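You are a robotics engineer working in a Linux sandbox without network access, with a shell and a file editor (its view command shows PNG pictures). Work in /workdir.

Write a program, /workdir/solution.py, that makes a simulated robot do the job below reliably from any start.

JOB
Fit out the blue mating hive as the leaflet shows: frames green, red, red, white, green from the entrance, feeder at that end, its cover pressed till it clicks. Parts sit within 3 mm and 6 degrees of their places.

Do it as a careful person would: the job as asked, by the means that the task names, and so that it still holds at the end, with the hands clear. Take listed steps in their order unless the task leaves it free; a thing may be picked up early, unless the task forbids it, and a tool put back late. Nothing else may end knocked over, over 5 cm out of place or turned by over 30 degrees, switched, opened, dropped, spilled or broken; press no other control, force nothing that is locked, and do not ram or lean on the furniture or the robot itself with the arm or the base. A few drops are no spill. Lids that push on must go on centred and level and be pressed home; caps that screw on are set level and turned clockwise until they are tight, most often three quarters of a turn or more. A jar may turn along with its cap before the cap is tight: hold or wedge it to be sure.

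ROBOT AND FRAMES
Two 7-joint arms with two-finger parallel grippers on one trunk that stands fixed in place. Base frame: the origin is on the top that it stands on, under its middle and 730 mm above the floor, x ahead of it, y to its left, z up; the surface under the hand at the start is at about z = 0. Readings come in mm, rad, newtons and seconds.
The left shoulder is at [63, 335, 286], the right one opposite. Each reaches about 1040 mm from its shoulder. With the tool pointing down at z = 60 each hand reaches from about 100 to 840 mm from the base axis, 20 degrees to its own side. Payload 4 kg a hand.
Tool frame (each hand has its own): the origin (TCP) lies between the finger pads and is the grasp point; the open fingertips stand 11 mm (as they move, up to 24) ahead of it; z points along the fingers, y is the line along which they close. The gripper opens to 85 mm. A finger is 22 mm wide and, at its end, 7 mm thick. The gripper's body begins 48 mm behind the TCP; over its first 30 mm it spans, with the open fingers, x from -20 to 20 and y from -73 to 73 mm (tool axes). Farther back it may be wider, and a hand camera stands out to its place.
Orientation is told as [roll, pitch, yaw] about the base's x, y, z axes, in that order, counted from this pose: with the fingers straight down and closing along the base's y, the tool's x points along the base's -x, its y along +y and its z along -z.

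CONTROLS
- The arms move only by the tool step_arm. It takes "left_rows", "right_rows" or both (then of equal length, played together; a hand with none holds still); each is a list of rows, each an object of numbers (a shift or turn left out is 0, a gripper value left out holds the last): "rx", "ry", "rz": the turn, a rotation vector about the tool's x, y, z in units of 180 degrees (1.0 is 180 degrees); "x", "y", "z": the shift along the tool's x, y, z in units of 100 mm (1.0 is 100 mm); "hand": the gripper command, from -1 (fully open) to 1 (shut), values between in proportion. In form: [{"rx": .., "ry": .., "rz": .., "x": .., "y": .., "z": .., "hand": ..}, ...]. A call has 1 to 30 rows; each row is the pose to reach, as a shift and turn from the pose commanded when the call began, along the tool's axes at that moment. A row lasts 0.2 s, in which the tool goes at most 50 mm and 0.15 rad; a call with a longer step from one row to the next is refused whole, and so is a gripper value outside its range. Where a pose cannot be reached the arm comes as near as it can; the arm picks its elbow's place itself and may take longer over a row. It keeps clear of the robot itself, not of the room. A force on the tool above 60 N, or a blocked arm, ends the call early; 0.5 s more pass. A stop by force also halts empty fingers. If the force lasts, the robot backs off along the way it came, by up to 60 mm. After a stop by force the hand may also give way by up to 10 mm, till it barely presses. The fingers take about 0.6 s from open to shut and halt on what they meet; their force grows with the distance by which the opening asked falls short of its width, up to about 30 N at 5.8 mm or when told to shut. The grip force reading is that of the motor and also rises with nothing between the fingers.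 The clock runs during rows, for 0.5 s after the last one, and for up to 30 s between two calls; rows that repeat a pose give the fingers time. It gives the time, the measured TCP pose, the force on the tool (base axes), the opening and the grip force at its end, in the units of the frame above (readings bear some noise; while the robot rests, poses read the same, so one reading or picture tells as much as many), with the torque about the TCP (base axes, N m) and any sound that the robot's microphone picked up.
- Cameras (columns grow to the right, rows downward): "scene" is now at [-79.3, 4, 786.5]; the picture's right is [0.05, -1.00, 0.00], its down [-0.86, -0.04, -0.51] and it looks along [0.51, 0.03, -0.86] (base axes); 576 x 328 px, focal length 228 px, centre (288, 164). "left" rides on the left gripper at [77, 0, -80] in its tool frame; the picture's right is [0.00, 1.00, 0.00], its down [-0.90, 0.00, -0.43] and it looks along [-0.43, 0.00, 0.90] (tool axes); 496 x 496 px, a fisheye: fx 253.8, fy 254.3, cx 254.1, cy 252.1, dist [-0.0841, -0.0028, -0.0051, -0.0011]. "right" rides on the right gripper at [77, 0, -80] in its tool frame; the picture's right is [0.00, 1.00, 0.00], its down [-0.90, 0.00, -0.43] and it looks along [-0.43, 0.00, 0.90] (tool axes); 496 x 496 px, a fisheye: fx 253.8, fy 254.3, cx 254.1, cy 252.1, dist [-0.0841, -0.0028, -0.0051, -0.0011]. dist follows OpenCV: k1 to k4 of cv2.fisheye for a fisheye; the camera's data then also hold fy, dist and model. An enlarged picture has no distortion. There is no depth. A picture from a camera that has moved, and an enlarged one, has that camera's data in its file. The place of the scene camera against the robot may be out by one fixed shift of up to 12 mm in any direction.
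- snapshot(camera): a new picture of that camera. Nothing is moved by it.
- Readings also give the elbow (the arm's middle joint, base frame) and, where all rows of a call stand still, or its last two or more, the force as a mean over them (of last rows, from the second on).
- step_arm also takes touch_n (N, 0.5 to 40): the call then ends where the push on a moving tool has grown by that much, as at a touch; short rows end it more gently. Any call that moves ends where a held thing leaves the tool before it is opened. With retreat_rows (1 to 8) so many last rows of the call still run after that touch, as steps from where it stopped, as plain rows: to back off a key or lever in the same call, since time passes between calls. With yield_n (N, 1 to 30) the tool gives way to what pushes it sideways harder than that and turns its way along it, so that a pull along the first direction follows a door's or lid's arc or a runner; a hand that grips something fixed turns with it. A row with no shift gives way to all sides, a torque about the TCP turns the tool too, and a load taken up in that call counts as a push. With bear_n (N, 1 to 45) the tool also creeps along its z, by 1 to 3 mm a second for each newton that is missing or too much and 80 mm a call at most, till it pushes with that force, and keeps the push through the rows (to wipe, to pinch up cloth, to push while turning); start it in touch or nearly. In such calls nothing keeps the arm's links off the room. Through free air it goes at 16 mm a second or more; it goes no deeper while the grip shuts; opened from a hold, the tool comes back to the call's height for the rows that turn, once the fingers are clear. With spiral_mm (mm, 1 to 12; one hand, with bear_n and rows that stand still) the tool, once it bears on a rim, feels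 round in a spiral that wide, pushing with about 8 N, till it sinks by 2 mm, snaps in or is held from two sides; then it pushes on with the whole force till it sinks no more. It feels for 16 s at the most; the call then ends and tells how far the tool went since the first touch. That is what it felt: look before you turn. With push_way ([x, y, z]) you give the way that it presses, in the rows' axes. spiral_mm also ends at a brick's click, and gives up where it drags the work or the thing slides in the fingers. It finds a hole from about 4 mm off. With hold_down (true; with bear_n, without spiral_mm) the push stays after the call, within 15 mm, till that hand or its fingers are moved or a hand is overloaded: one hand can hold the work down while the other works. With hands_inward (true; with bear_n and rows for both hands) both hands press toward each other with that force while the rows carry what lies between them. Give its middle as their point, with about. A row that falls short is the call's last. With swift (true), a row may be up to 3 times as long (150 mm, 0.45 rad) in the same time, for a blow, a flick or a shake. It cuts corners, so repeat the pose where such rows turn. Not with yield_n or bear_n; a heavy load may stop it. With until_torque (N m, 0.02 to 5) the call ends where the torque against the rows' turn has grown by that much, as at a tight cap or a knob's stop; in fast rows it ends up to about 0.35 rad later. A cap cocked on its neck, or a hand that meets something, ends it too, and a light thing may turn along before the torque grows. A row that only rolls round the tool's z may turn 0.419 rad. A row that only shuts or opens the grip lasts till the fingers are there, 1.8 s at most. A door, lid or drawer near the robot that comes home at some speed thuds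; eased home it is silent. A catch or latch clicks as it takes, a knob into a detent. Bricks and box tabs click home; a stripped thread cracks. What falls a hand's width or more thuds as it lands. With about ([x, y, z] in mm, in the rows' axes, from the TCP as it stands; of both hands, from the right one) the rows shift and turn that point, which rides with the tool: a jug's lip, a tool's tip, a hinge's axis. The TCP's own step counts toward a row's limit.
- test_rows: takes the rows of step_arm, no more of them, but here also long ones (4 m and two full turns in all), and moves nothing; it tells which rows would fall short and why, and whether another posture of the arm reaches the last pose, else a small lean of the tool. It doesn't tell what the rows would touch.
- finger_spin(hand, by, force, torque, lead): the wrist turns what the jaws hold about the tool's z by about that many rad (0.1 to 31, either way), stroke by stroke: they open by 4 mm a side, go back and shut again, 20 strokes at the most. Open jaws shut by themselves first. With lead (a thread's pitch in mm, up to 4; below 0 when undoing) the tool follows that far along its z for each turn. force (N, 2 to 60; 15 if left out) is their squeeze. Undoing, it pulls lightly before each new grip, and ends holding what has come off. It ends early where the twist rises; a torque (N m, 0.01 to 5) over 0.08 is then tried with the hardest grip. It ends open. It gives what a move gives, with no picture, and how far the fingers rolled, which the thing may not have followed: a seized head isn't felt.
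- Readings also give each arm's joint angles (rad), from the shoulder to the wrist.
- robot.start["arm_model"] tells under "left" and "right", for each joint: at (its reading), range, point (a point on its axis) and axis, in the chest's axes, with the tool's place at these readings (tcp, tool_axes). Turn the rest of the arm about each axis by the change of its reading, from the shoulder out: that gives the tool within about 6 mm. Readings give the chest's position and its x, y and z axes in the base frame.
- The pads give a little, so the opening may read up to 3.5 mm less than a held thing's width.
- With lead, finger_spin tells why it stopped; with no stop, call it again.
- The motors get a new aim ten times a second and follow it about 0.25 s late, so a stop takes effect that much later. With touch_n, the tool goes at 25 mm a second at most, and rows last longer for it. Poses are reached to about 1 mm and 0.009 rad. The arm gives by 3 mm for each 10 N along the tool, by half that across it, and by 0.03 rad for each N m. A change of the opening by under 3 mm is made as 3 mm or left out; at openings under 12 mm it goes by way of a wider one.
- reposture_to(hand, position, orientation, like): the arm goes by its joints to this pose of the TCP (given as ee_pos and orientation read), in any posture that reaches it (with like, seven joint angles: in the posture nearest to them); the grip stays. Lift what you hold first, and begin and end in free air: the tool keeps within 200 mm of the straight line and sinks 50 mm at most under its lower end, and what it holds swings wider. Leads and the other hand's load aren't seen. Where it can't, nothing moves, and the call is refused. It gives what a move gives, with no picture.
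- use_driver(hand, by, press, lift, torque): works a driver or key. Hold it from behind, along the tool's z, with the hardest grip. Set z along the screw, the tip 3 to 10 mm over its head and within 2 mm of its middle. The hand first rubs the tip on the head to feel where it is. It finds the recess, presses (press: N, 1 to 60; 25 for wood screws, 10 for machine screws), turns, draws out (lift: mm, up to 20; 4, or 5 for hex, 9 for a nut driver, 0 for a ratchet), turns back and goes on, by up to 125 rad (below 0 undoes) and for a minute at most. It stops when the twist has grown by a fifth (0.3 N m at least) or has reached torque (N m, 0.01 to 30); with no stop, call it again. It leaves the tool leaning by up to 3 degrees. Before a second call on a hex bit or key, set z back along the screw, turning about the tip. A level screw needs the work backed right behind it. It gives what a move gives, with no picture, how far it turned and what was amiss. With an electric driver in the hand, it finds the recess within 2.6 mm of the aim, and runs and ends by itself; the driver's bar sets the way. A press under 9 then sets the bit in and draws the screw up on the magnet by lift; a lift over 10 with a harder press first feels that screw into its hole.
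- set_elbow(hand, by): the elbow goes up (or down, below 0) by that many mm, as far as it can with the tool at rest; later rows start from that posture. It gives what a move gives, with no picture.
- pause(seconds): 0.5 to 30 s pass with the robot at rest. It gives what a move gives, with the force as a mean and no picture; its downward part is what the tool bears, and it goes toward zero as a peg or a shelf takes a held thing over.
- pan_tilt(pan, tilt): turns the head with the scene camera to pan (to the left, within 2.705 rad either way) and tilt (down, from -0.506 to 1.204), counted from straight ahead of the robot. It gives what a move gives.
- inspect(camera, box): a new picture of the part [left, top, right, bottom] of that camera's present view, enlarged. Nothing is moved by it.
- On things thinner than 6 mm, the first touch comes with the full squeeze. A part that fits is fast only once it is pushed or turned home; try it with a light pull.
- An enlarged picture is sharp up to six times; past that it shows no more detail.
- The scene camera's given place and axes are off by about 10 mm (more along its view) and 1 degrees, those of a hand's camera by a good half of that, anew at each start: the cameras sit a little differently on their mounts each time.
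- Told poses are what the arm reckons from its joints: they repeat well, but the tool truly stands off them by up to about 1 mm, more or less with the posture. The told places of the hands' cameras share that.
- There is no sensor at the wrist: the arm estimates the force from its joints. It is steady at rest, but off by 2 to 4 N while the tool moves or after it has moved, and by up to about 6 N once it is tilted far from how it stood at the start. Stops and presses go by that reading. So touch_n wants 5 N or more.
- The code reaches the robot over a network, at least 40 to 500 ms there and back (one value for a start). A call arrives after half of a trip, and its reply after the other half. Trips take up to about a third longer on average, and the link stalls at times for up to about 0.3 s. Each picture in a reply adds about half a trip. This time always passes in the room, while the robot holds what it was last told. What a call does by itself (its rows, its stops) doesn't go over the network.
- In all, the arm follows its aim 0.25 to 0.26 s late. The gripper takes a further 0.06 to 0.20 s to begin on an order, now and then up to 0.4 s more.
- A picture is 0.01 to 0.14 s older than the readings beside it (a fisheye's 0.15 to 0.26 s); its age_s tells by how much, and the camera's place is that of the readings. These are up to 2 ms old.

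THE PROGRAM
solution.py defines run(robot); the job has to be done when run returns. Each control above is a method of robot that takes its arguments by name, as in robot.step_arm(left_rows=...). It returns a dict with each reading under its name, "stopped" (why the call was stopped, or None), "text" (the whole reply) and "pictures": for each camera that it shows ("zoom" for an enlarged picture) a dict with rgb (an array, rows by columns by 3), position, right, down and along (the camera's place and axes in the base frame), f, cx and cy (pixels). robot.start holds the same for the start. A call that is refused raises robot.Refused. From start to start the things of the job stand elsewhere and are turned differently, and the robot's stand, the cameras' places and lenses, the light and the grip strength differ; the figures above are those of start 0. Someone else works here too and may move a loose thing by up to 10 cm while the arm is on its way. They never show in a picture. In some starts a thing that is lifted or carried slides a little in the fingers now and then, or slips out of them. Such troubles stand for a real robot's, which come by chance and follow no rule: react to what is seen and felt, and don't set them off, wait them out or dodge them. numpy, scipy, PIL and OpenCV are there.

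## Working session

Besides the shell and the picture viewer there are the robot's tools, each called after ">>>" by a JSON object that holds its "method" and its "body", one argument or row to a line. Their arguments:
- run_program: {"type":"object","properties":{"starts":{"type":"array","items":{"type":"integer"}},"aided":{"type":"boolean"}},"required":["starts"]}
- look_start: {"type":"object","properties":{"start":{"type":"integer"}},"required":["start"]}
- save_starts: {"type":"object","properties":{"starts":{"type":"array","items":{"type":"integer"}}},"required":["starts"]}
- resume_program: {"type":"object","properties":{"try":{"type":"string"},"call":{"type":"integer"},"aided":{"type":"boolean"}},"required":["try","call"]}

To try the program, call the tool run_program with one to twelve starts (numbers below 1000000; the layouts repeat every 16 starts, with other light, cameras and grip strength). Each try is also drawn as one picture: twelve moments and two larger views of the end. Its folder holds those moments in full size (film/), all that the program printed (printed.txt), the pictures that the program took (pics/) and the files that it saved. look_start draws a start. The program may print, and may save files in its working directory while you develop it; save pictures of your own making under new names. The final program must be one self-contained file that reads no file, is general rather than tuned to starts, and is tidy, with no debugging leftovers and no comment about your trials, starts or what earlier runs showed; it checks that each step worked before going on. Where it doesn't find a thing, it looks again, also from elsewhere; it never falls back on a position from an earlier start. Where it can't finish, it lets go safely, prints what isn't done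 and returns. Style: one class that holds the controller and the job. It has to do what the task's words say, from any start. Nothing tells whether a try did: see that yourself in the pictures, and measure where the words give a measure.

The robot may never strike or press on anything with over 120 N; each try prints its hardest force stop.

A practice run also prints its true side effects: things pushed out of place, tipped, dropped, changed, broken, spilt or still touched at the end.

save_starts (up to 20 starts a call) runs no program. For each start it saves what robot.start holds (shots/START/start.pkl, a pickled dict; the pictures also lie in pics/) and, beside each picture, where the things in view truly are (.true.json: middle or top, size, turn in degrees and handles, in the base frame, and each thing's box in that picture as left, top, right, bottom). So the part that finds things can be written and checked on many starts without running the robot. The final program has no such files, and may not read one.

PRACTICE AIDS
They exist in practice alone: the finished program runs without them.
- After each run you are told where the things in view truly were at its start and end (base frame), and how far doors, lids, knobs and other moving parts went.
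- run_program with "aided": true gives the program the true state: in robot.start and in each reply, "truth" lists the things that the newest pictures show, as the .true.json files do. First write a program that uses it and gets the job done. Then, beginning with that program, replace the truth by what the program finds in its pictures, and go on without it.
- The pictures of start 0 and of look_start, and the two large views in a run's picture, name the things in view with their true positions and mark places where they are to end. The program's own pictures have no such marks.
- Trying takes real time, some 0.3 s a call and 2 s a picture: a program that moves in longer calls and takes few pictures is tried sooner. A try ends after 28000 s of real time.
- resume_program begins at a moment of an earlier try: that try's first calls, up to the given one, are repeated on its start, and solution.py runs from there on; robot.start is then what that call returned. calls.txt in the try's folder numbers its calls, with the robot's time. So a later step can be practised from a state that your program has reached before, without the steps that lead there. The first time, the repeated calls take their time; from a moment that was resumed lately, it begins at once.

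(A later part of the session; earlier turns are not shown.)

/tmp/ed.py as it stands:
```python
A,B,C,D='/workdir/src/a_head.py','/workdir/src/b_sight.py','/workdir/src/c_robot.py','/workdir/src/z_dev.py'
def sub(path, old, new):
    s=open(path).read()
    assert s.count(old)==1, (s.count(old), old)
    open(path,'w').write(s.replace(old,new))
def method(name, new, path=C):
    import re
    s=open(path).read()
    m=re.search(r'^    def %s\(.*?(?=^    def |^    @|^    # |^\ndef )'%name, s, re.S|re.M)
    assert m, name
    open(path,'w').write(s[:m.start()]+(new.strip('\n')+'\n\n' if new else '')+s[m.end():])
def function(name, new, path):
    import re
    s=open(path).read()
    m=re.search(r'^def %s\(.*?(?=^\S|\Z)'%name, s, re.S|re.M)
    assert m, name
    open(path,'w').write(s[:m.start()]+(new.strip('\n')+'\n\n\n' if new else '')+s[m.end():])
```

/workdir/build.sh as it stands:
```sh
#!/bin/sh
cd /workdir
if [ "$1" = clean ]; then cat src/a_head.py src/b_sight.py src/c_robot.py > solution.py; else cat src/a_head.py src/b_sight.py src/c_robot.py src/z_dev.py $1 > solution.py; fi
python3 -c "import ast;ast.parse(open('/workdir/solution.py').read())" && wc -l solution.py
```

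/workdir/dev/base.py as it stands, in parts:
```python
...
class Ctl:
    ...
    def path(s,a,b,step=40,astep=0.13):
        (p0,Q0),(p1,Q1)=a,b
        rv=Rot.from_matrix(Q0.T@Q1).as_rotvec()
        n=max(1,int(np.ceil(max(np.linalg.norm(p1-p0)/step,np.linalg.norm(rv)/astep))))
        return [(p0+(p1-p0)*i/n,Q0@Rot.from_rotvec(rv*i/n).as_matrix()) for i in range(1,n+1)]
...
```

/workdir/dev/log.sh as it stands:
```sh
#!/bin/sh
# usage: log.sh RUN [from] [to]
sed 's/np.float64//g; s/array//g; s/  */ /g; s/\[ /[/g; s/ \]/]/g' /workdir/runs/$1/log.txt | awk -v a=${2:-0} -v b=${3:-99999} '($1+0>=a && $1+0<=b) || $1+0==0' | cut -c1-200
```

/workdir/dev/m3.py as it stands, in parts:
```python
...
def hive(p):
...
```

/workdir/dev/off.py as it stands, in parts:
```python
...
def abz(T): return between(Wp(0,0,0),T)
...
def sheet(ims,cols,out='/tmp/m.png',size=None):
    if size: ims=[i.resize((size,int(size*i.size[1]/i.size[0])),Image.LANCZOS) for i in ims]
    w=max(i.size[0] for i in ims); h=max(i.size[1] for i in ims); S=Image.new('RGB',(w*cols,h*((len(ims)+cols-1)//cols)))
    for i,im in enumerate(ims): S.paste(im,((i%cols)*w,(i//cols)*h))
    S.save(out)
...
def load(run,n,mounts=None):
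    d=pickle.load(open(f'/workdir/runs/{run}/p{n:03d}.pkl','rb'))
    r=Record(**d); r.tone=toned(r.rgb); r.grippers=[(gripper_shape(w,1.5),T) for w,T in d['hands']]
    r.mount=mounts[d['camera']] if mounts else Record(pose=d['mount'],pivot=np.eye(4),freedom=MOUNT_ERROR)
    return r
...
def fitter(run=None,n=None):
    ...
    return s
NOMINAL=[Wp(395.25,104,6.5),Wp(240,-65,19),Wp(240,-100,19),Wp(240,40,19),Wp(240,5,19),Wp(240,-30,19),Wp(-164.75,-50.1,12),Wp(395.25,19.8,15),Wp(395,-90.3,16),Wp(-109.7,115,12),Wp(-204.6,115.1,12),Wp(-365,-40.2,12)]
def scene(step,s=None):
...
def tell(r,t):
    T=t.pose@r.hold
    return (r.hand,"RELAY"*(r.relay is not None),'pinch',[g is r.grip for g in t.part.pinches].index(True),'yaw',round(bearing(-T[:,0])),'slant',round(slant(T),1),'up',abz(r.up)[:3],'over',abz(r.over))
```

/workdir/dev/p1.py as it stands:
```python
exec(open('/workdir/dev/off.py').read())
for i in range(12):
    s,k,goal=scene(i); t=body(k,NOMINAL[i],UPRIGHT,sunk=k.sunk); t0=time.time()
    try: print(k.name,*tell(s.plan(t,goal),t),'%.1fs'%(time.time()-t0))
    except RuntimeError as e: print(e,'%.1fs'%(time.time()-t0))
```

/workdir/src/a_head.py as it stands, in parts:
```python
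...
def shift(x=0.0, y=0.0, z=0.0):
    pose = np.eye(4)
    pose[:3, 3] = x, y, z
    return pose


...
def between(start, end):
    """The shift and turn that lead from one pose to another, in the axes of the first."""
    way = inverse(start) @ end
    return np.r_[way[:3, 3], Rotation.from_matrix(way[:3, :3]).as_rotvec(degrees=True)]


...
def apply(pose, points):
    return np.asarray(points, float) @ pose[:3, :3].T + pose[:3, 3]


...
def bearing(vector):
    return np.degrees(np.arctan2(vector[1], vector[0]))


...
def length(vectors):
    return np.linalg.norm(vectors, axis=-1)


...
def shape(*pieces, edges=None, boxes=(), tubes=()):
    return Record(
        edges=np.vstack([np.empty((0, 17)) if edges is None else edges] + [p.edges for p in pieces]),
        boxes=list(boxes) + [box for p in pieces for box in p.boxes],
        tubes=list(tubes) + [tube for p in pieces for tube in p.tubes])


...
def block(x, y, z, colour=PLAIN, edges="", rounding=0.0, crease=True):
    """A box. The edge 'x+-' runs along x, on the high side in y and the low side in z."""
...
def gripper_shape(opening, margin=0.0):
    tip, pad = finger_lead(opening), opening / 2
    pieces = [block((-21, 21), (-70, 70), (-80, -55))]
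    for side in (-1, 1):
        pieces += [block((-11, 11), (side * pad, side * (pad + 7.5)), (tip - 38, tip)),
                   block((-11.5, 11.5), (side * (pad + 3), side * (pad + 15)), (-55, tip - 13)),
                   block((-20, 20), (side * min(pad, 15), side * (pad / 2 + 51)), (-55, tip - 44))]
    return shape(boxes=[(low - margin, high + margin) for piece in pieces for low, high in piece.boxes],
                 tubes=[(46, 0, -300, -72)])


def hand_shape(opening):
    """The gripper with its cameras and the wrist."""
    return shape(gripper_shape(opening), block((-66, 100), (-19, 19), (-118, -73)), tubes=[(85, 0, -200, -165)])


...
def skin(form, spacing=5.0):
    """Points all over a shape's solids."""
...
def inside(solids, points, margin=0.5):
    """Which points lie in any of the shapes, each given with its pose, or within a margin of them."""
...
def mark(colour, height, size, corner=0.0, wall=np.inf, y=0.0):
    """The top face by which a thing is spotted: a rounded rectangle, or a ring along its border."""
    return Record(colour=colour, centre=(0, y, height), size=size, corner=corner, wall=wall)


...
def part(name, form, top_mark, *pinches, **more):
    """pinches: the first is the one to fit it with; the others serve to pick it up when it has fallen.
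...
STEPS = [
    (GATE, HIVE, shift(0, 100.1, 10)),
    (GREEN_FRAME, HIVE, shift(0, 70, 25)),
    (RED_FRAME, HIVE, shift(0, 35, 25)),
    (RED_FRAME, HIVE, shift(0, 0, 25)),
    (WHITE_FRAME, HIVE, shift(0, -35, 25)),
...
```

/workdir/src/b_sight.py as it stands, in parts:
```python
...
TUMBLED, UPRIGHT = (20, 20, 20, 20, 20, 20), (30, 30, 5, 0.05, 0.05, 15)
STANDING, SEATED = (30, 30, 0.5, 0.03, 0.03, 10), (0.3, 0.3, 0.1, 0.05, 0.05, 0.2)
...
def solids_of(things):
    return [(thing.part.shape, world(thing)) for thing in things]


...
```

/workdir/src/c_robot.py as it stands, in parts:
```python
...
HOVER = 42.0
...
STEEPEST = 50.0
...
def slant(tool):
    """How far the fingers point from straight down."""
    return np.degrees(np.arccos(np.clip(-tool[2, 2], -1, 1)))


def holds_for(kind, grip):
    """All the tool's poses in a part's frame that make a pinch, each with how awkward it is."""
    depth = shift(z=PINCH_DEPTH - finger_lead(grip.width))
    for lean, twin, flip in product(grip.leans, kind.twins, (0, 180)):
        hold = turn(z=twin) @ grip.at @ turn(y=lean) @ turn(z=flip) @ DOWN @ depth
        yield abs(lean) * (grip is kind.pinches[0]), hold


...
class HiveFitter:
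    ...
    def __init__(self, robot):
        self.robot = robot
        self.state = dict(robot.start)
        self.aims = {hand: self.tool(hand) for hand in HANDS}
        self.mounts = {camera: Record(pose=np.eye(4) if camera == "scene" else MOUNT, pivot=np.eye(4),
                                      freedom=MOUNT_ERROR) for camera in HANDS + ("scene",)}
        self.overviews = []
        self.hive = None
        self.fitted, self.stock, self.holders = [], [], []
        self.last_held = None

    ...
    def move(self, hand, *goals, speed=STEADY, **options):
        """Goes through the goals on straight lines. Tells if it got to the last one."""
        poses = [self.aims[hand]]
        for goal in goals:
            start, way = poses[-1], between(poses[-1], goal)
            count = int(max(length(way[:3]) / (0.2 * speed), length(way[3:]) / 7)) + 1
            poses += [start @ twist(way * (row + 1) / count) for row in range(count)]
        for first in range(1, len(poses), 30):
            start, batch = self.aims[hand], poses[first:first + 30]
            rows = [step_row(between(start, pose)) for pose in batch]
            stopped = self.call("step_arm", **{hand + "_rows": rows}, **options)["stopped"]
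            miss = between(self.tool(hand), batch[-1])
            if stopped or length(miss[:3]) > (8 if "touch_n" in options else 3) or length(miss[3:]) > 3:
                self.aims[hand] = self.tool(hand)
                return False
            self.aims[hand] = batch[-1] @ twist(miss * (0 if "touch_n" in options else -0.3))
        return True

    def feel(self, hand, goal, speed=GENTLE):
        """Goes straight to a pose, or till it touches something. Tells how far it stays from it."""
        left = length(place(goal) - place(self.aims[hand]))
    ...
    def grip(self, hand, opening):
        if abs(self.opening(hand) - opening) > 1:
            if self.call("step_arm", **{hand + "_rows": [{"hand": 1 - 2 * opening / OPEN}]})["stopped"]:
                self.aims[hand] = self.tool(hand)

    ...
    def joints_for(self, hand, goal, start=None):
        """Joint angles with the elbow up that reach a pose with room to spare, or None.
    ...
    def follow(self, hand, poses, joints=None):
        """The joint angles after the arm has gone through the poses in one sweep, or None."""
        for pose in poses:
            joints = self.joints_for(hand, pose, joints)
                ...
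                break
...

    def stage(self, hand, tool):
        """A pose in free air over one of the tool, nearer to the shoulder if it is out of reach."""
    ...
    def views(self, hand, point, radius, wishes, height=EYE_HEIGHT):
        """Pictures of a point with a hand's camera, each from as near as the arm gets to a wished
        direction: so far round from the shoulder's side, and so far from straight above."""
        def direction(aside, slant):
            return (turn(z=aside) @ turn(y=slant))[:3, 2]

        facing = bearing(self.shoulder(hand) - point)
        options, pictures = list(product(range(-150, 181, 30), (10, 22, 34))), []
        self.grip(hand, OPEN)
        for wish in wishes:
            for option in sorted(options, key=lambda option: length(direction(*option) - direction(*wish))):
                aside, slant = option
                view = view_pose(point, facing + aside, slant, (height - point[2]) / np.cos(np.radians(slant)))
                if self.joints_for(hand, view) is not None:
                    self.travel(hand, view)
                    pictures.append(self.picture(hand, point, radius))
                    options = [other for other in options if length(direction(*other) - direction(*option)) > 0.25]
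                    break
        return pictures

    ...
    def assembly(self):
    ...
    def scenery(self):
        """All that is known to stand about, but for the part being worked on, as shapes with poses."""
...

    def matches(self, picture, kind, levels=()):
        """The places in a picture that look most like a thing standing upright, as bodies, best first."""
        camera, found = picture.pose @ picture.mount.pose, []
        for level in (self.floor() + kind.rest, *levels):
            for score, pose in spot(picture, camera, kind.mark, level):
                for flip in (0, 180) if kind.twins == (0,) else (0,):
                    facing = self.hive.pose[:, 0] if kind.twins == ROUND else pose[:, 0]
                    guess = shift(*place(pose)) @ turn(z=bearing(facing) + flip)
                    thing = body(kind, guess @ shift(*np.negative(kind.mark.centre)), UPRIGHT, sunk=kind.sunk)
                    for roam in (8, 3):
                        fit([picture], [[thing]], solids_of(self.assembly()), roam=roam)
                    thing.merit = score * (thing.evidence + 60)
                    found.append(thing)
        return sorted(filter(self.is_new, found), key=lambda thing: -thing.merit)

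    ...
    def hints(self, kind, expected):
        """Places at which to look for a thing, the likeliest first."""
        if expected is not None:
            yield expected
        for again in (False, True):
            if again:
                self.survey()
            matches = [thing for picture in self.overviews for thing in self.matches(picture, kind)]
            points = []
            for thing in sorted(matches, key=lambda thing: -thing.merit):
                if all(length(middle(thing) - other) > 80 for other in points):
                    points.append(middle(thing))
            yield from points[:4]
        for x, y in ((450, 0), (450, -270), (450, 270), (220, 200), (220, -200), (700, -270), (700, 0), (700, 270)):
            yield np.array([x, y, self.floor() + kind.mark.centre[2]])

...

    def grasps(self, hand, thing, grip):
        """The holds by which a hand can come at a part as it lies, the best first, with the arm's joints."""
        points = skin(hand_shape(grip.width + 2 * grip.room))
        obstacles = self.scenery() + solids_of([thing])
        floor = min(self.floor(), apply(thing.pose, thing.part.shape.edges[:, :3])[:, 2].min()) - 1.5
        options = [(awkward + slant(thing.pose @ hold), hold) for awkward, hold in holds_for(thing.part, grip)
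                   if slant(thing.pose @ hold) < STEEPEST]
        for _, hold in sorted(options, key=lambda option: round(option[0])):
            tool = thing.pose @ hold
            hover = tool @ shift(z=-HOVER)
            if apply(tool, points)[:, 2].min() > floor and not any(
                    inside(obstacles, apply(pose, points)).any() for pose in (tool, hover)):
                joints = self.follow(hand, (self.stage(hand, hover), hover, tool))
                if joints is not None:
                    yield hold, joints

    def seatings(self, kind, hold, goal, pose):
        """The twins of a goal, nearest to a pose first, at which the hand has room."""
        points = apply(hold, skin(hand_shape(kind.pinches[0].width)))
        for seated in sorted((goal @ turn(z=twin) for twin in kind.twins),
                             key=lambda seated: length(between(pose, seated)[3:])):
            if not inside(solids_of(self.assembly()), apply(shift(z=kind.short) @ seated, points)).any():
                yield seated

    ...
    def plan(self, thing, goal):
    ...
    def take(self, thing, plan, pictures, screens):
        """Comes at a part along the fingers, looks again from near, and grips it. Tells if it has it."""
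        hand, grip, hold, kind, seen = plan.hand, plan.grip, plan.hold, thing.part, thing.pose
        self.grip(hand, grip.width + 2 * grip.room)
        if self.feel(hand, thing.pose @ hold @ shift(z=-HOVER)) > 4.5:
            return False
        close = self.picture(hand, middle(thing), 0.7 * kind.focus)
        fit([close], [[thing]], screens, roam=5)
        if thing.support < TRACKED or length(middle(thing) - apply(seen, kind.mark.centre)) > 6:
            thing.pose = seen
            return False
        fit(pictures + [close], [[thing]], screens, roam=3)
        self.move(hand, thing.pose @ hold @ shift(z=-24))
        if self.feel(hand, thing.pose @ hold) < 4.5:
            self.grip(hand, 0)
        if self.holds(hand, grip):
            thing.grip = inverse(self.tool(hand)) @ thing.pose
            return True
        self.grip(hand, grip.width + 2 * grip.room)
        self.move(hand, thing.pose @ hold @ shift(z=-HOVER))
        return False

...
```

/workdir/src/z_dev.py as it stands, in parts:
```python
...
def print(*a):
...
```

```bash
cd /workdir && dev/log.sh 014_start24; dev/log.sh 014_start32
```

```text
 16.9 survey [5, 6, 7, 8, 9, 10]
 26.4 views right [23.82 -75.47 156.61] [12] 
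 26.4 sighting hive right [12] at [23.82 -75.47] [((0.82), 78), ((0.82), 78), ((0.56), 14)] [30.27 -40.9 16. -0.01 0.01 179.85]
 51.1 views right [30.26 -40.9 122.] [14, 16, 18] 
 63.9 views right [30.26 -40.9 122.] [20, 22] 
 63.9 align right 0.88 [31.05 -40.75 11.78 -0.02 -0.01 1.52] [-4.95 0.59 4.13 0.25 0.92 -1.52] cpu 5
 96.3 views left [31.04 -40.71 121.78] [25, 27, 29] 
 108.7 views left [31.04 -40.71 121.78] [31, 33] 
 108.7 align left 0.83 [29.19 -39.79 16.71 -0.05 -0.01 -0.6] [-2.91 -1.22 -1.16 0.85 -0.1 1.18] cpu 5
 108.7 align scene 0.98 [30.08 -40.37 12.08 -0.08 -0.02 0.23] [1.89 -7.09 4.89 -0.32 -0.57 0.41] cpu 3
 108.7 calibrated [30.11 -40.34 12.07 -0.07 -0.02 0.23] [([-4.26, -2.75, 3.2 , 0.85, 0.14, 0.39]), ([-2.38, 1.18, 3.76, 0.35, 0.44, -0.33])]
 108.7 stock [('green frame', (0.92), 237.0, -66.0, 22.0), ('red frame', (0.97), 238.0, -101.0, 22.0), ('red frame', (0.95), 237.0, 39.0, 22.0), ('white frame', (0.95), 238.0, 4.0, 22.0), ('green fram
 158.0 views right [400.28 112.86 102.35] [36] 
 158.0 sighting entrance gate right [36] at [400.28 112.86] [((0.93), 75)] [395.51 104.67 9.23 -0.01 -0. 0.17]
 174.4 views right [395.46 119.18 97.23] [38] 
 174.4 FOUND entrance gate #38 [36, 38] sup 0.94 ev 172 [395.83 104.13 9.98 -0.02 -0.01 0.46] cpu 2
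Stopped, as the entrance gate lies where no hand can take it. Not fitted: entrance gate, green frame, red frame, red frame, white frame, green frame, crown board, queen cage, feeder, bee guard, feeder
cpu 43.951272067999994 calls 40
 16.8 survey [5, 6, 7, 8, 9, 10]
 22.9 views right [34.67 -50.97 140.26] [12] 
 22.9 sighting hive right [12] at [34.67 -50.97] [((0.84), 96), ((0.82), 76), ((0.61), 26)] [18.09 -42.33 2.95 0.01 -0.01 0.38]
 45.3 views right [18.07 -42.34 122.] [14, 16, 18] 
 56.5 views right [18.07 -42.34 122.] [20, 22] 
 56.5 align right 0.91 [30.03 -39.7 12.41 0. -0.01 0.55] [9.94 -2.95 -10.54 0.12 0.21 -0.05] cpu 5
 86.5 views left [30.02 -39.7 122.41] [25, 27, 29] 
 97.4 views left [30.02 -39.7 122.41] [31, 33] 
 97.4 align left 0.83 [29.21 -39.8 13.15 -0.01 -0. -0.15] [3.08 -2.46 -3.48 0.2 -0.35 -0.02] cpu 5
 97.4 align scene 0.99 [29.64 -39.8 12.37 -0.01 -0. 0.15] [-6.88 -1.13 -0.51 0.41 -0.25 -0.13] cpu 3
 97.4 calibrated [29.61 -39.82 12.38 -0.02 -0. 0.12] [([2.6 , -2.66, -2.78, 0.22, -0.27, -0.28]), ([10.91, -2.72, -10.49, 0.15, 0.04, 0.33])]
 97.4 stock [('green frame', (0.97), 238.0, -65.0, 21.0), ('red frame', (0.98), 238.0, -100.0, 21.0), ('red frame', (0.96), 237.0, 40.0, 22.0), ('white frame', (0.96), 238.0, 5.0, 21.0), ('green frame
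 136.8 views right [399.62 127.99 100.06] [] MISSING
 139.2 views right [250.39 -46.33 100.31] [36] 
 142.3 views right [332.69 79.25 100.67] [38] 
 142.3 sighting entrance gate right [38] at [332.69 79.25] [((0.94), 81)] [395.09 105.26 8.85 -0.01 -0.01 0.19]
 150.8 views right [395.03 119.78 96.85] [40] 
 150.8 FOUND entrance gate #40 [38, 40] sup 0.86 ev 139 [395.29 105.28 10.59 -0.03 -0.01 0.2] cpu 2
Stopped, as the entrance gate lies where no hand can take it. Not fitted: entrance gate, green frame, red frame, red frame, white frame, green frame, crown board, queen cage, feeder, bee guard, feeder
cpu 44.138890297 calls 42
```

```bash
cd /workdir && sed -i 's/Wp(395.25,104,6.5)/Wp(395.25,104.4,12)/' dev/off.py && cat > dev/p2.py <<'EOF'
exec(open('/workdir/dev/off.py').read())
for run,n in (('014_start24',38),('014_start32',40)):
    s=fitter(run,n); t=s.thing; k=t.part; goal=s.hive.pose@STEPS[0][2]; hand='right'; grip=k.pinches[0]
    print([(x.part.name,abz(x.pose)[:3]) for x in s.stock])
    points = skin(hand_shape(grip.width + 2 * grip.room))
    for aw,hold in holds_for(k,grip):
        tool=t.pose@hold; hover=tool@shift(z=-HOVER)
        hit=[int(inside([o],apply(tool,points)).sum()) for o in s.scenery()+solids_of([t])]
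        js=[s.joints_for(hand,p) for p in (s.stage(hand,hover),hover,tool)]
        seat=int(inside(solids_of(s.assembly()),apply(shift(z=k.short)@goal@hold,skin(hand_shape(grip.width)))).sum())
        print(aw,round(bearing(-tool[:,0])),sum(hit),[j is not None for j in js],js[2],seat,s.joints_for(hand,goal@hold))
EOF
python3 dev/p2.py
```

```text
[('green frame', array([237.45, -65.76,  22.06])), ('red frame', array([ 237.61, -100.57,   21.92])), ('red frame', array([237.2 ,  38.91,  21.78])), ('white frame', array([237.81,   4.23,  21.59])), ('green frame', array([238.37, -30.32,  20.87])), ('crown board', array([-165.35,  -51.16,   12.15])), ('queen cage', array([399.4 ,  23.22,  11.68])), ('bee guard', array([-107.59,  119.09,    2.89])), ('feeder cover', array([-205.91,  113.48,   12.68])), ('roof', array([-365.85,  -41.76,   11.64]))]
0 -135 0 [False, False, False] None 0 [0.61 0.81 0.   1.24 0.   1.09 0.18]
0 45 0 [False, False, False] None 0 None
8 -135 0 [True, False, False] None 0 [ 0.59  0.72  0.    1.44 -0.04  0.84  0.22]
8 45 0 [True, False, False] None 0 None
13 -135 0 [True, False, True] [ 0.07  1.3   0.    0.25 -0.15  1.43  0.73] 0 [ 0.58  0.68  0.    1.55 -0.07  0.69  0.26]
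13 45 0 [True, False, False] None 0 None
16 -135 0 [True, True, True] [ 0.06  1.22  0.    0.45 -0.19  1.28  0.77] 44 [ 0.57  0.66  0.    1.62 -0.11  0.6   0.3 ]
16 45 0 [True, True, True] [ 0.06  1.21  0.    0.45 -0.19  1.28 -2.37] 44 [ 0.57  0.66  0.    1.62 -0.11  0.6  -2.84]
18 -135 0 [True, True, True] [ 0.05  1.18  0.    0.54 -0.23  1.2   0.81] 44 [ 0.57  0.64  0.    1.66 -0.13  0.54  0.33]
18 45 0 [True, True, True] [ 0.05  1.18  0.    0.54 -0.23  1.2  -2.34] 44 [ 0.57  0.64  0.    1.66 -0.13  0.54 -2.81]
10 -135 0 [False, False, False] None 0 [0.62 0.96 0.   0.95 0.03 1.41 0.16]
10 45 0 [False, False, False] None 0 None
20 -135 0 [False, False, False] None 0 [0.63 1.15 0.   0.58 0.05 1.76 0.16]
20 45 0 [False, False, False] None 0 None
30 -135 0 [False, False, False] None 0 None
30 45 0 [False, False, False] None 0 None
40 -135 0 [False, False, False] None 0 None
40 45 0 [False, False, False] None 0 None
50 -135 0 [False, False, False] None 0 None
50 45 0 [False, False, False] None 0 None
[('green frame', array([237.76, -64.87,  21.07])), ('red frame', array([237.84, -99.79,  20.88])), ('red frame', array([237.07,  39.8 ,  21.61])), ('white frame', array([238.14,   5.34,  20.72])), ('green frame', array([237.51, -29.93,  21.16])), ('crown board', array([-166.23,  -51.61,   13.79])), ('queen cage', array([396.64,  23.13,  13.73])), ('feeder cover', array([-206.85,  113.54,   13.92])), ('roof', array([-366.73,  -43.98,   15.22]))]
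0 -135 0 [False, False, False] None 0 [0.61 0.81 0.   1.24 0.   1.09 0.18]
0 45 0 [False, False, False] None 0 None
8 -135 0 [True, False, False] None 0 [ 0.59  0.72  0.    1.44 -0.04  0.84  0.22]
8 45 0 [True, False, False] None 0 None
13 -135 0 [True, False, True] [ 0.07  1.3   0.    0.24 -0.15  1.43  0.72] 0 [ 0.58  0.68  0.    1.55 -0.07  0.69  0.26]
13 45 0 [True, False, False] None 0 None
16 -135 0 [True, True, True] [ 0.06  1.22  0.    0.44 -0.19  1.28  0.77] 44 [ 0.57  0.65  0.    1.62 -0.1   0.6   0.29]
16 45 0 [True, True, True] [ 0.06  1.22  0.    0.44 -0.19  1.28 -2.38] 44 [ 0.57  0.65  0.    1.62 -0.1   0.6  -2.85]
18 -135 0 [True, True, True] [ 0.05  1.18  0.    0.54 -0.23  1.2   0.8 ] 44 [ 0.57  0.64  0.    1.66 -0.13  0.54  0.32]
18 45 0 [True, True, True] [ 0.05  1.18  0.    0.54 -0.23  1.2  -2.34] 44 [ 0.57  0.64  0.    1.66 -0.13  0.54 -2.82]
10 -135 0 [False, False, False] None 0 [0.62 0.96 0.   0.95 0.03 1.41 0.16]
10 45 0 [False, False, False] None 0 None
20 -135 0 [False, False, False] None 0 [0.63 1.15 0.   0.57 0.05 1.76 0.15]
20 45 0 [False, False, False] None 0 None
30 -135 0 [False, False, False] None 0 None
30 45 0 [False, False, False] None 0 None
40 -135 0 [False, False, False] None 0 None
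40 45 0 [False, False, False] None 0 None
50 -135 0 [False, False, False] None 0 None
50 45 0 [False, False, False] None 0 None
```

```bash
cd /workdir && grep -n -A6 "^GATE" src_v12/a_head.py; grep -n -B1 -A12 "def holds_for\|def hold" src_v12/*.py | head -50; for s in 24 25 26 27 28 29 31 35; do dev/log.sh 012_start$s 95 175 | grep -E "insert|lower" | head -5 | tail -3; done
```

```text
232:GATE = part("entrance gate",
233-            shape(block((-25, 25), (0, 4), (0, 90), YELLOW, TOP + FOOT + POSTS),
234-                  block((-7, 7), (1, 29), (70, 88), YELLOW, "x++ x+- y-+ y++ y-- y+- z-+ z++", 1.5)),
235-            mark((215, 170, 35), 88, (14, 29), y=14.5), sunk=45, width=14, pinch=(0, 29.3, 76),
236-            leans=(0, 8, 13, 16, 18, -10, -20), near=45, short=4.0, focus=100)
237-GREEN_FRAME = frame("green", (70, 150, 70), GREEN)
238-RED_FRAME = frame("red", (210, 60, 50), RED)
src_v12/c_robot.py-65-
src_v12/c_robot.py:66:    def holds(self, hand, kind):
src_v12/c_robot.py-67-        return abs(self.state[hand + "_grip_width"] - kind.width) < 4.5 and self.state[hand + "_grasp_force"] > 5
src_v12/c_robot.py-68-
src_v12/c_robot.py-69-    def move(self, hand, *goals, speed=STEADY, **options):
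src_v12/c_robot.py-70-        """Goes through the goals on straight lines. Tells if it got to the last one."""
src_v12/c_robot.py-71-        poses = [self.aims[hand]]
src_v12/c_robot.py-72-        for goal in goals:
src_v12/c_robot.py-73-            start, way = poses[-1], between(poses[-1], goal)
src_v12/c_robot.py-74-            count = int(max(length(way[:3]) / (0.2 * speed), length(way[3:]) / 7)) + 1
src_v12/c_robot.py-75-            poses += [start @ twist(way * (row + 1) / count) for row in range(count)]
src_v12/c_robot.py-76-        for first in range(1, len(poses), 30):
src_v12/c_robot.py-77-            start, batch = self.aims[hand], poses[first:first + 30]
src_v12/c_robot.py-78-            rows = [step_row(between(start, pose)) for pose in batch]
 129.1 lower 95.2 left -0.3 [0.3, -1.6, -0.7]
 141.1 lower 49.8 left 43.7 [0.0, -1.8, -0.4]
 153.1 insert #68 True [-0.1 96.87 7.98 -1.86 1.11 1.]
 130.3 lower 50.0 left 7.9 [1.9, 0.0, 0.5]
 130.3 insert #62 True [-0.15 100.74 13.14 -0.43 -0. 0.06]
 152.5 lower 24.0 left 0.4 [0.1, -0.4, 1.4]
 120.9 lower 49.6 left 7.8 [1.9, 0.5, 1.3]
 120.9 insert #63 True [0.78 101.2 13.21 -0.27 -0.39 0.29]
 140.7 lower 24.0 left -0.3 [-1.6, -0.6, 1.6]
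 133.9 lower 94.9 left -0.4 [0.4, 0.0, 0.5]
 145.1 lower 49.7 left 43.2 [-0.1, -1.2, 3.8]
 154.6 insert #74 True [3.41 99.8 7.65 -1.31 -0.56 0.53]
 164.9 lower 24.0 left -0.8 [-0.3, 2.0, 3.0]
 123.8 lower 50.0 left 10.2 [2.9, 1.0, -1.0]
 145.9 lower 50.1 left 9.4 [3.6, 1.9, 1.3]
 155.9 insert #80 True [-0.83 100.1 11.61 -2.62 1.05 0.13]
 125.7 lower 51.0 left 9.1 [3.4, -0.9, 0.9]
 125.7 insert #58 True [0.43 100.5 13.53 -0.36 -0.34 0.32]
 147.0 lower 24.0 left 0.2 [-0.2, 0.5, 1.9]
 134.5 lower 49.5 left 12.2 [4.3, 4.9, -0.7]
 142.1 insert #68 True [0.74 98.35 11.53 -2.7 -1.4 -0.33]
 167.3 lower 24.0 left 0.1 [1.1, 1.3, 0.5]
```

```bash
cd /workdir && cat > dev/t.py <<'EOF'
exec(open('/workdir/dev/off.py').read())
ims=[Image.fromarray(load('014_start24',n).rgb) for n in (36,38)]
print(ims[0].size)
sheet(ims,2)
EOF
python3 dev/t.py
```

```text
(496, 496)
```

View /tmp/m.png

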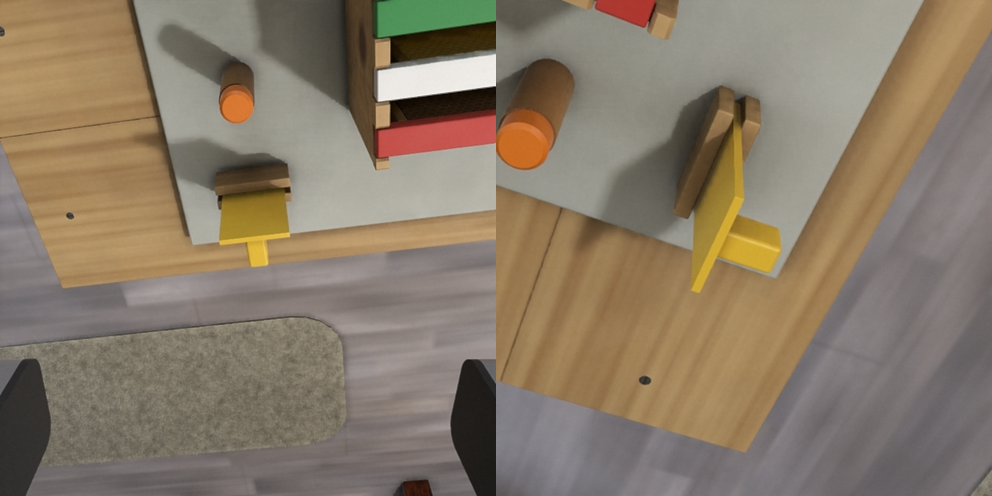

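```bash
cd /workdir && cat > /tmp/e1.py <<'EOF'
exec(open('/tmp/ed.py').read())
sub(A,"block((-20, 20), (side * min(pad, 15)","block((-17, 17), (side * min(pad, 15)")
sub(C,"(10, 22, 34))), []","(10, 22, 34, 46))), []")
sub(C,"def matches(self, picture, kind, levels=()):","def matches(self, picture, kind, levels=(), freedom=UPRIGHT):")
sub(C,"shift(*np.negative(kind.mark.centre)), UPRIGHT, sunk=kind.sunk)","shift(*np.negative(kind.mark.centre)), freedom, sunk=kind.sunk)")
sub(C,"""            matches = [thing for picture in self.overviews for thing in self.matches(picture, kind)]
            thing = max(""","""            matches = [thing for picture in self.overviews for thing in self.matches(picture, kind, (), STANDING)]
            thing = max(""")
sub(C,"self.fitted, self.stock, self.holders = [], [], []","self.fitted, self.stock, self.holders, self.missed = [], [], [], []")
method('grasps','''
    def grasps(self, hand, thing, grip):
        """The holds by which a hand can come at a part as it lies, with the arm's joints. The easy
        ones come first, the tight ones later, and those that have missed before last."""
        points = skin(hand_shape(grip.width + 2 * grip.room))
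        obstacles = self.scenery() + solids_of([thing])
        floor = min(self.floor(), apply(thing.pose, thing.part.shape.edges[:, :3])[:, 2].min()) - 1.5
        options = []
        for cost, hold in holds_for(thing.part, grip):
            tool = thing.pose @ hold
            if slant(tool) > STEEPEST:
                continue
            swept = np.vstack([apply(tool @ shift(z=-back), points) for back in (0, HOVER)])
            if swept[:, 2].min() > floor and not inside(obstacles, swept, -1.5).any():
                cost += slant(tool) + 60 * inside(obstacles, swept, 1.5).any()
                cost += 100 * sum(length(between(tool, missed)) < 12 for missed in self.missed)
                options.append((round(cost), hold))
        for _, hold in sorted(options, key=lambda option: option[0]):
            hover = thing.pose @ hold @ shift(z=-HOVER)
            joints = self.follow(hand, (self.stage(hand, hover), hover, thing.pose @ hold))
            if joints is not None:
                yield hold, joints
''')
sub(C,"""        if self.feel(hand, thing.pose @ hold @ shift(z=-HOVER)) > 4.5:
            return False
""","""        if self.feel(hand, thing.pose @ hold @ shift(z=-HOVER)) > 4.5:
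            self.missed.append(thing.pose @ hold)
            return False
""")
sub(C,"""            return True
        self.grip(hand, grip.width + 2 * grip.room)
""","""            return True
        self.missed.append(thing.pose @ hold)
        self.grip(hand, grip.width + 2 * grip.room)
""")
EOF
python3 /tmp/e1.py && python3 dev/p1.py && cat > dev/p2.py <<'EOF'
exec(open('/workdir/dev/off.py').read())
for run,n in (('014_start24',38),('014_start32',40)):
    s=fitter(run,n); t=s.thing; k=t.part; goal=s.hive.pose@STEPS[0][2]
    print(*tell(s.plan(t,goal),t))
EOF
python3 dev/p2.py && ./build.sh
```

```text
entrance gate right  pinch 0 yaw -135 slant 16.0 up [350.58  98.96  79.  ] over [30.1  67.95 79.    0.    0.    0.  ] 0.5s
green frame right  pinch 0 yaw -45 slant 0.0 up [240. -65. 162.] over [ 30.1   29.85 162.     0.     0.     0.  ] 0.5s
red frame right  pinch 0 yaw -45 slant 0.0 up [ 240. -100.  162.] over [ 30.1   -5.15 162.     0.     0.     0.  ] 0.5s
red frame right  pinch 0 yaw -45 slant 0.0 up [240.  40. 162.] over [ 30.1  -40.15 162.     0.     0.     0.  ] 0.5s
white frame right  pinch 0 yaw -45 slant 0.0 up [240.   5. 162.] over [ 30.1  -75.15 162.     0.     0.     0.  ] 0.5s
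green frame right  pinch 0 yaw -45 slant 0.0 up [240. -30. 162.] over [  30.1  -110.15  162.      0.      0.      0.  ] 0.5s
crown board left  pinch 0 yaw 135 slant 0.0 up [-164.75  -50.1   162.  ] over [ 30.1  -40.15 162.     0.     0.     0.  ] 0.2s
queen cage right  pinch 0 yaw -135 slant 0.0 up [352.24   6.56 162.  ] over [ 30.1  -92.65 162.     0.     0.     0.  ] 1.5s
feeder right  pinch 0 yaw -135 slant 0.0 up [395.  -90.3 182. ] over [ 30.1    6.85 182.     0.     0.     0.  ] 1.3s
bee guard left  pinch 0 yaw -135 slant 0.0 up [-109.7  115.   192. ] over [ 30.1    6.85 192.     0.     0.     0.  ] 1.3s
feeder cover left  pinch 0 yaw -135 slant 0.0 up [-204.6  115.1  195. ] over [ 30.1    6.85 195.     0.     0.     0.  ] 0.3s
roof right  pinch 0 yaw -135 slant 0.0 up [-365.   -40.2  212. ] over [ 30.1  -40.15 212.     0.     0.     0.  ] 0.3s
right  pinch 0 yaw -135 slant 16.0 up [351.15  98.72  78.94] over [29.67 67.78 78.93 -0.07 -0.02  0.23]
right  pinch 0 yaw -135 slant 16.0 up [350.62  99.78  79.35] over [29.38 68.29 79.35 -0.02 -0.    0.12]
1482 solution.py
```

>>> {"method": "run_program", "body": {
  "starts": [24,32]
}}

```text
start 24: the program ran to its end; ended at 1240 s after 531 calls; force stops 0; side effects: none; picture: runs/015_start24/film.png
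truly, at the start (base frame, mm): entrance gate middle [819.0, -234.0, 57.0], turned 135.0 degrees; foundation frame middle [580.0, -254.0, 69.0], turned 135.0 degrees; brood frame middle [654.0, -180.0, 69.0], turned 135.0 degrees; brood frame middle [555.0, -279.0, 69.0], turned 135.0 degrees; honey store frame middle [629.0, -205.0, 69.0], turned 135.0 degrees; foundation frame middle [605.0, -230.0, 69.0], turned 135.0 degrees; crown board middle [304.0, 43.0, 25.0], turned 135.0 degrees; queen cage middle [750.0, -304.0, 47.0], turned 135.0 degrees; syrup feeder middle [672.0, -382.0, 35.0], turned 135.0 degrees; bee guard middle [460.0, 120.0, 25.0], turned 135.0 degrees; hive roof middle [170.0, 191.0, 64.0], turned 135.0 degrees; feeder cover middle [392.0, 188.0, 22.0], turned 135.0 degrees; mating hive middle [460.0, -77.0, 79.0], turned 135.0 degrees; hive board middle [456.0, -39.0, 60.0], turned 135.0 degrees
truly, at the end (base frame, mm): entrance gate middle [530.0, -6.0, 67.0], turned 135.0 degrees; foundation frame middle [499.0, -40.0, 87.0], turned 135.0 degrees; brood frame middle [449.0, -89.0, 87.0], turned 135.0 degrees; brood frame middle [474.0, -64.0, 87.0], turned 135.0 degrees; honey store frame middle [425.0, -114.0, 87.0], turned 135.0 degrees; foundation frame middle [400.0, -138.0, 87.0], turned 135.0 degrees; crown board middle [449.0, -89.0, 150.0], turned 135.0 degrees; queen cage middle [413.0, -126.0, 126.0], turned 135.0 degrees; syrup feeder middle [483.0, -56.0, 157.0], turned 141.0 degrees; bee guard middle [484.0, -57.0, 160.0], turned 134.0 degrees; hive roof middle [450.0, -88.0, 172.0], turned -45.0 degrees; feeder cover middle [483.0, -56.0, 183.0], turned 129.0 degrees; hive leaflet middle [436.0, -523.0, 133.0], turned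 137.0 degrees
The hive is fitted out.

start 32: the program ran to its end; ended at 927 s after 520 calls; force stops 0; side effects: none; picture: runs/015_start32/film.png
truly, at the start (base frame, mm): entrance gate middle [819.0, -234.0, 57.0], turned 135.0 degrees; foundation frame middle [580.0, -254.0, 69.0], turned 135.0 degrees; brood frame middle [654.0, -180.0, 69.0], turned 135.0 degrees; brood frame middle [555.0, -279.0, 69.0], turned 135.0 degrees; honey store frame middle [629.0, -205.0, 69.0], turned 135.0 degrees; foundation frame middle [605.0, -230.0, 69.0], turned 135.0 degrees; crown board middle [304.0, 43.0, 25.0], turned 135.0 degrees; queen cage middle [750.0, -304.0, 47.0], turned 135.0 degrees; syrup feeder middle [672.0, -382.0, 35.0], turned 135.0 degrees; bee guard middle [460.0, 120.0, 25.0], turned 135.0 degrees; hive roof middle [170.0, 191.0, 64.0], turned 135.0 degrees; feeder cover middle [392.0, 188.0, 22.0], turned 135.0 degrees; mating hive middle [460.0, -77.0, 79.0], turned 135.0 degrees; hive board middle [456.0, -39.0, 60.0], turned 135.0 degrees; hive leaflet middle [382.0, -475.0, 133.0], turned 144.0 degrees
truly, at the end (base frame, mm): entrance gate middle [530.0, -6.0, 67.0], turned 135.0 degrees; foundation frame middle [499.0, -38.0, 87.0], turned 135.0 degrees; brood frame middle [449.0, -88.0, 87.0], turned 135.0 degrees; brood frame middle [474.0, -64.0, 87.0], turned 135.0 degrees; honey store frame middle [425.0, -114.0, 87.0], turned 135.0 degrees; foundation frame middle [400.0, -138.0, 87.0], turned 135.0 degrees; crown board middle [449.0, -88.0, 150.0], turned 135.0 degrees; queen cage middle [412.0, -125.0, 126.0], turned 135.0 degrees; syrup feeder middle [483.0, -55.0, 157.0], turned 135.0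 degrees; bee guard middle [484.0, -55.0, 160.0], turned 135.0 degrees; hive roof middle [449.0, -88.0, 172.0], turned -45.0 degrees; feeder cover middle [483.0, -55.0, 183.0], turned 135.0 degrees; hive leaflet middle [382.0, -475.0, 133.0], turned 144.0 degrees
The hive is fitted out.
```

```bash
cd /workdir && cat > dev/anom.py <<'EOF'
import sys,re,glob,os
def nums(s): return [float(x) for x in re.findall(r'-?\d+\.?\d*(?:e-?\d+)?',s)]
for R in sys.argv[1:]:
  for d in sorted(glob.glob(f'/workdir/runs/{R}*')):
    print('==',os.path.basename(d))
    f=d+'/log.txt' if os.path.exists(d+'/log.txt') else d+'/printed.txt'
    part='';views=0
    for l in open(f):
        l=re.sub(r' +',' ',l.replace('np.float64','').replace('array','')).replace('[ ','[').replace(' ]',']').strip()
        show=False
        if ' views ' in l: views+=1; show='MISSING' in l
        elif 'FOUND' in l:
            part=l.split('FOUND ')[1].split(' #')[0]
            show=views>2 or nums(l.split('sup')[1])[0]<.75 or 'fallen' in l; l+=' after %d looks'%views; views=0
        elif 'watch' in l:
            sl=nums(l.split('slide')[1]); su=nums(l.split('sup')[1])[:2]
            show='False' in l or min(su)<.62 or (sl and (max(map(abs,sl[:3]))>2.5 or max(map(abs,sl[3:]))>2.5))
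        elif 'calibrated' in l: views=0
        elif ' align ' in l: show=nums(l.split('align')[1])[0]<.78
        elif any(k in l for k in ('False','left the tool','thud','PUT','REFIND','spiral','Stopped','Error','Traceback','TRAVEL','fitted out','NOTE','force','RELAY','HAND OVER','DROP')) : show=True
        elif 'MOVE SHORT' in l: show=max(map(abs,nums(l.split('[')[1])[:3]))>5
        elif 'survey' in l: show=nums(l)[0]>60
        elif l.startswith('cpu'): show=True
        if show: print(part[:6].ljust(6),l[:190])
EOF
python3 dev/anom.py 015; dev/log.sh 015_start24 150 330
```

```text
== 015_start24
green  263.6 #82 step_arm {} stopped in row 4 (right hand): the held thing left the tool []
green  268.6 insert #84 False [0.77 70.35 149.94 0.08 -0.2 -179.96]
green  338.0 FOUND green frame #97 [87, 89, 91, 93, 95, 97] fallen sup 0.92 ev 452 [241.05 -65.03 18.76 0.25 0.98 -179.61] cpu 16 after 2 looks
feeder 1010.0 #445 step_arm {} stopped in row 7 (left hand): the held thing left the tool ['heard: thud']
feeder 1010.0 MOVE SHORT left [0.07 -0.02 -14.7 0.11 0. 0.] [0.414, 0.239, 0.014, 1.922, -0.003, 0.979, -1.19] [-1.1, 0.4, 1.1]
feeder 1013.3 insert #446 False [-1.02 46.56 181.93 0.19 0.21 0.]
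feeder 1079.2 FOUND feeder cover #460 [450, 452, 454, 456, 458, 460] fallen sup 0.93 ev 770 [-207.51 113.91 11.32 -0.01 0. 0.21] cpu 15 after 2 looks
roof   The hive is fitted out.
roof   cpu 115.058180686 calls 531
== 015_start32
feeder 696.2 MOVE SHORT right [136.55 -41.05 15.76 8.69 -3.09 -29.9] [0.508, 0.555, -0.37, 1.063, 0.113, 1.396, 1.075] [2.8, -2.7, 1.1]
feeder 696.2 TRAVEL right [136.55 -41.05 15.76 8.69 -3.09 -29.9] [0.508, 0.555, -0.37, 1.063, 0.113, 1.396, 1.075]
feeder 696.2 TRAVEL left [-18. -1.1 9.6 4.93 7.94 1.56] [0.211, 0.051, 0.115, 1.915, -0.667, 1.012, -1.571]
bee gu 714.9 FOUND bee guard #401 [399, 401] sup 0.88 ev 106 [-110.57 115.37 13.05 0. 0.01 -0.14] cpu 2 after 6 looks
bee gu 729.9 take #406 False 0.09 [-110.57 115.37 13.05 0. 0.01 -0.14] 42.4 0.1
roof   The hive is fitted out.
roof   cpu 84.575722198 calls 519
 158.0 views right [401.24 112.61 101.53] [36] 
 158.0 sighting entrance gate right [36] at [401.24 112.61] [((0.93), 75)] [395.46 104.38 9.11 -0. -0. 0.09]
 174.4 views right [395.44 118.89 97.11] [38] 
 174.4 FOUND entrance gate #38 [36, 38] sup 0.93 ev 160 [395.74 103.84 9.72 -0.02 -0.01 0.33] cpu 2
 174.4 plan right pinch 0 tool yaw -135 slant 16.0 up [351.07 98.45 78.49] over [29.96 67.78 78.48 -0.07 -0.02 0.11] cpu 0
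 197.7 take #46 True 0.93 [395.01 103.62 9.98 -0.03 -0.02 0.29] 13.9 32.3
 207.0 watch #53 True sup 0.71 0.95 hive [30.37 -40.85 11.18 0.32] rel [1.93 107.25 68.45 -1.44 -0.37 -0.23] slide [0.31 0.64 -0.23 -0.31 -1.6 -0.3]
 212.8 watch #59 True sup 0.79 0.99 hive [30.11 -40.71 11.27 0.21] rel [-0.23 99.71 54.61 0.17 0.21 -0.21] slide [-0.46 0.4 0.43 -0.03 0.11 0.04]
 221.6 #62 step_arm {} stopped in row 21 (right hand): TOUCH []
 221.6 feel left 4.6 [0.2, 0.3, -0.4]
 221.6 insert #62 True [1.13 100.47 9.64 -0.35 -0.17 0.19]
 228.8 watch #69 True sup 0.77 0.89 hive [30.38 -40.89 11.14 0.31] rel [-0.05 100.79 10.55 -0.37 -0.53 -0.08] slide 
 228.8 CONFIRM #69 entrance gate True
 234.0 views right [239.16 -65.26 118.77] [72] 
 234.0 sighting green frame right [72] at [239.16 -65.26] [((0.9), 70), ((0.64), 24), ((0.62), 22)] [240.01 -66.7 18.2 -0. -0.01 -179.62]
 240.2 views right [240.01 -66.69 118.2] [74] 
 240.2 FOUND green frame #74 [72, 74] sup 0.92 ev 141 [240.13 -66.37 18.91 0. -0.01 -179.79] cpu 0
 240.2 plan right pinch 0 tool yaw 135 slant 0.0 up [240.13 -66.37 161.03] over [29.98 29.15 161.03 0.06 -0.14 -179.69] cpu 0
 262.0 take #81 True 0.92 [240.23 -65.63 18.87 0.01 -0.02 -179.65] 18.0 33.0
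 263.6 #82 step_arm {} stopped in row 4 (right hand): the held thing left the tool []
 263.6 MOVE SHORT right [0.15 0.2 -0.18 -0.13 -0.22 -0.13] [0.154, 0.618, 0.021, 1.426, -0.012, 1.094, -0.913] [0.3, -0.3, -0.6]
 268.6 insert #84 False [0.77 70.35 149.94 0.08 -0.2 -179.96]
 295.9 views right [240.46 -65.22 70.] [87, 89, 91] 
 295.9 sighting green frame right [87, 89, 91] at [240.46 -65.22] [((0.9), 207), ((0.9), 207), ((0.91), 197)] [241.14 -66.74 18.55 0.34 -0.67 -179.65]
The hive is fitted out.
cpu 115.058180686 calls 531
```

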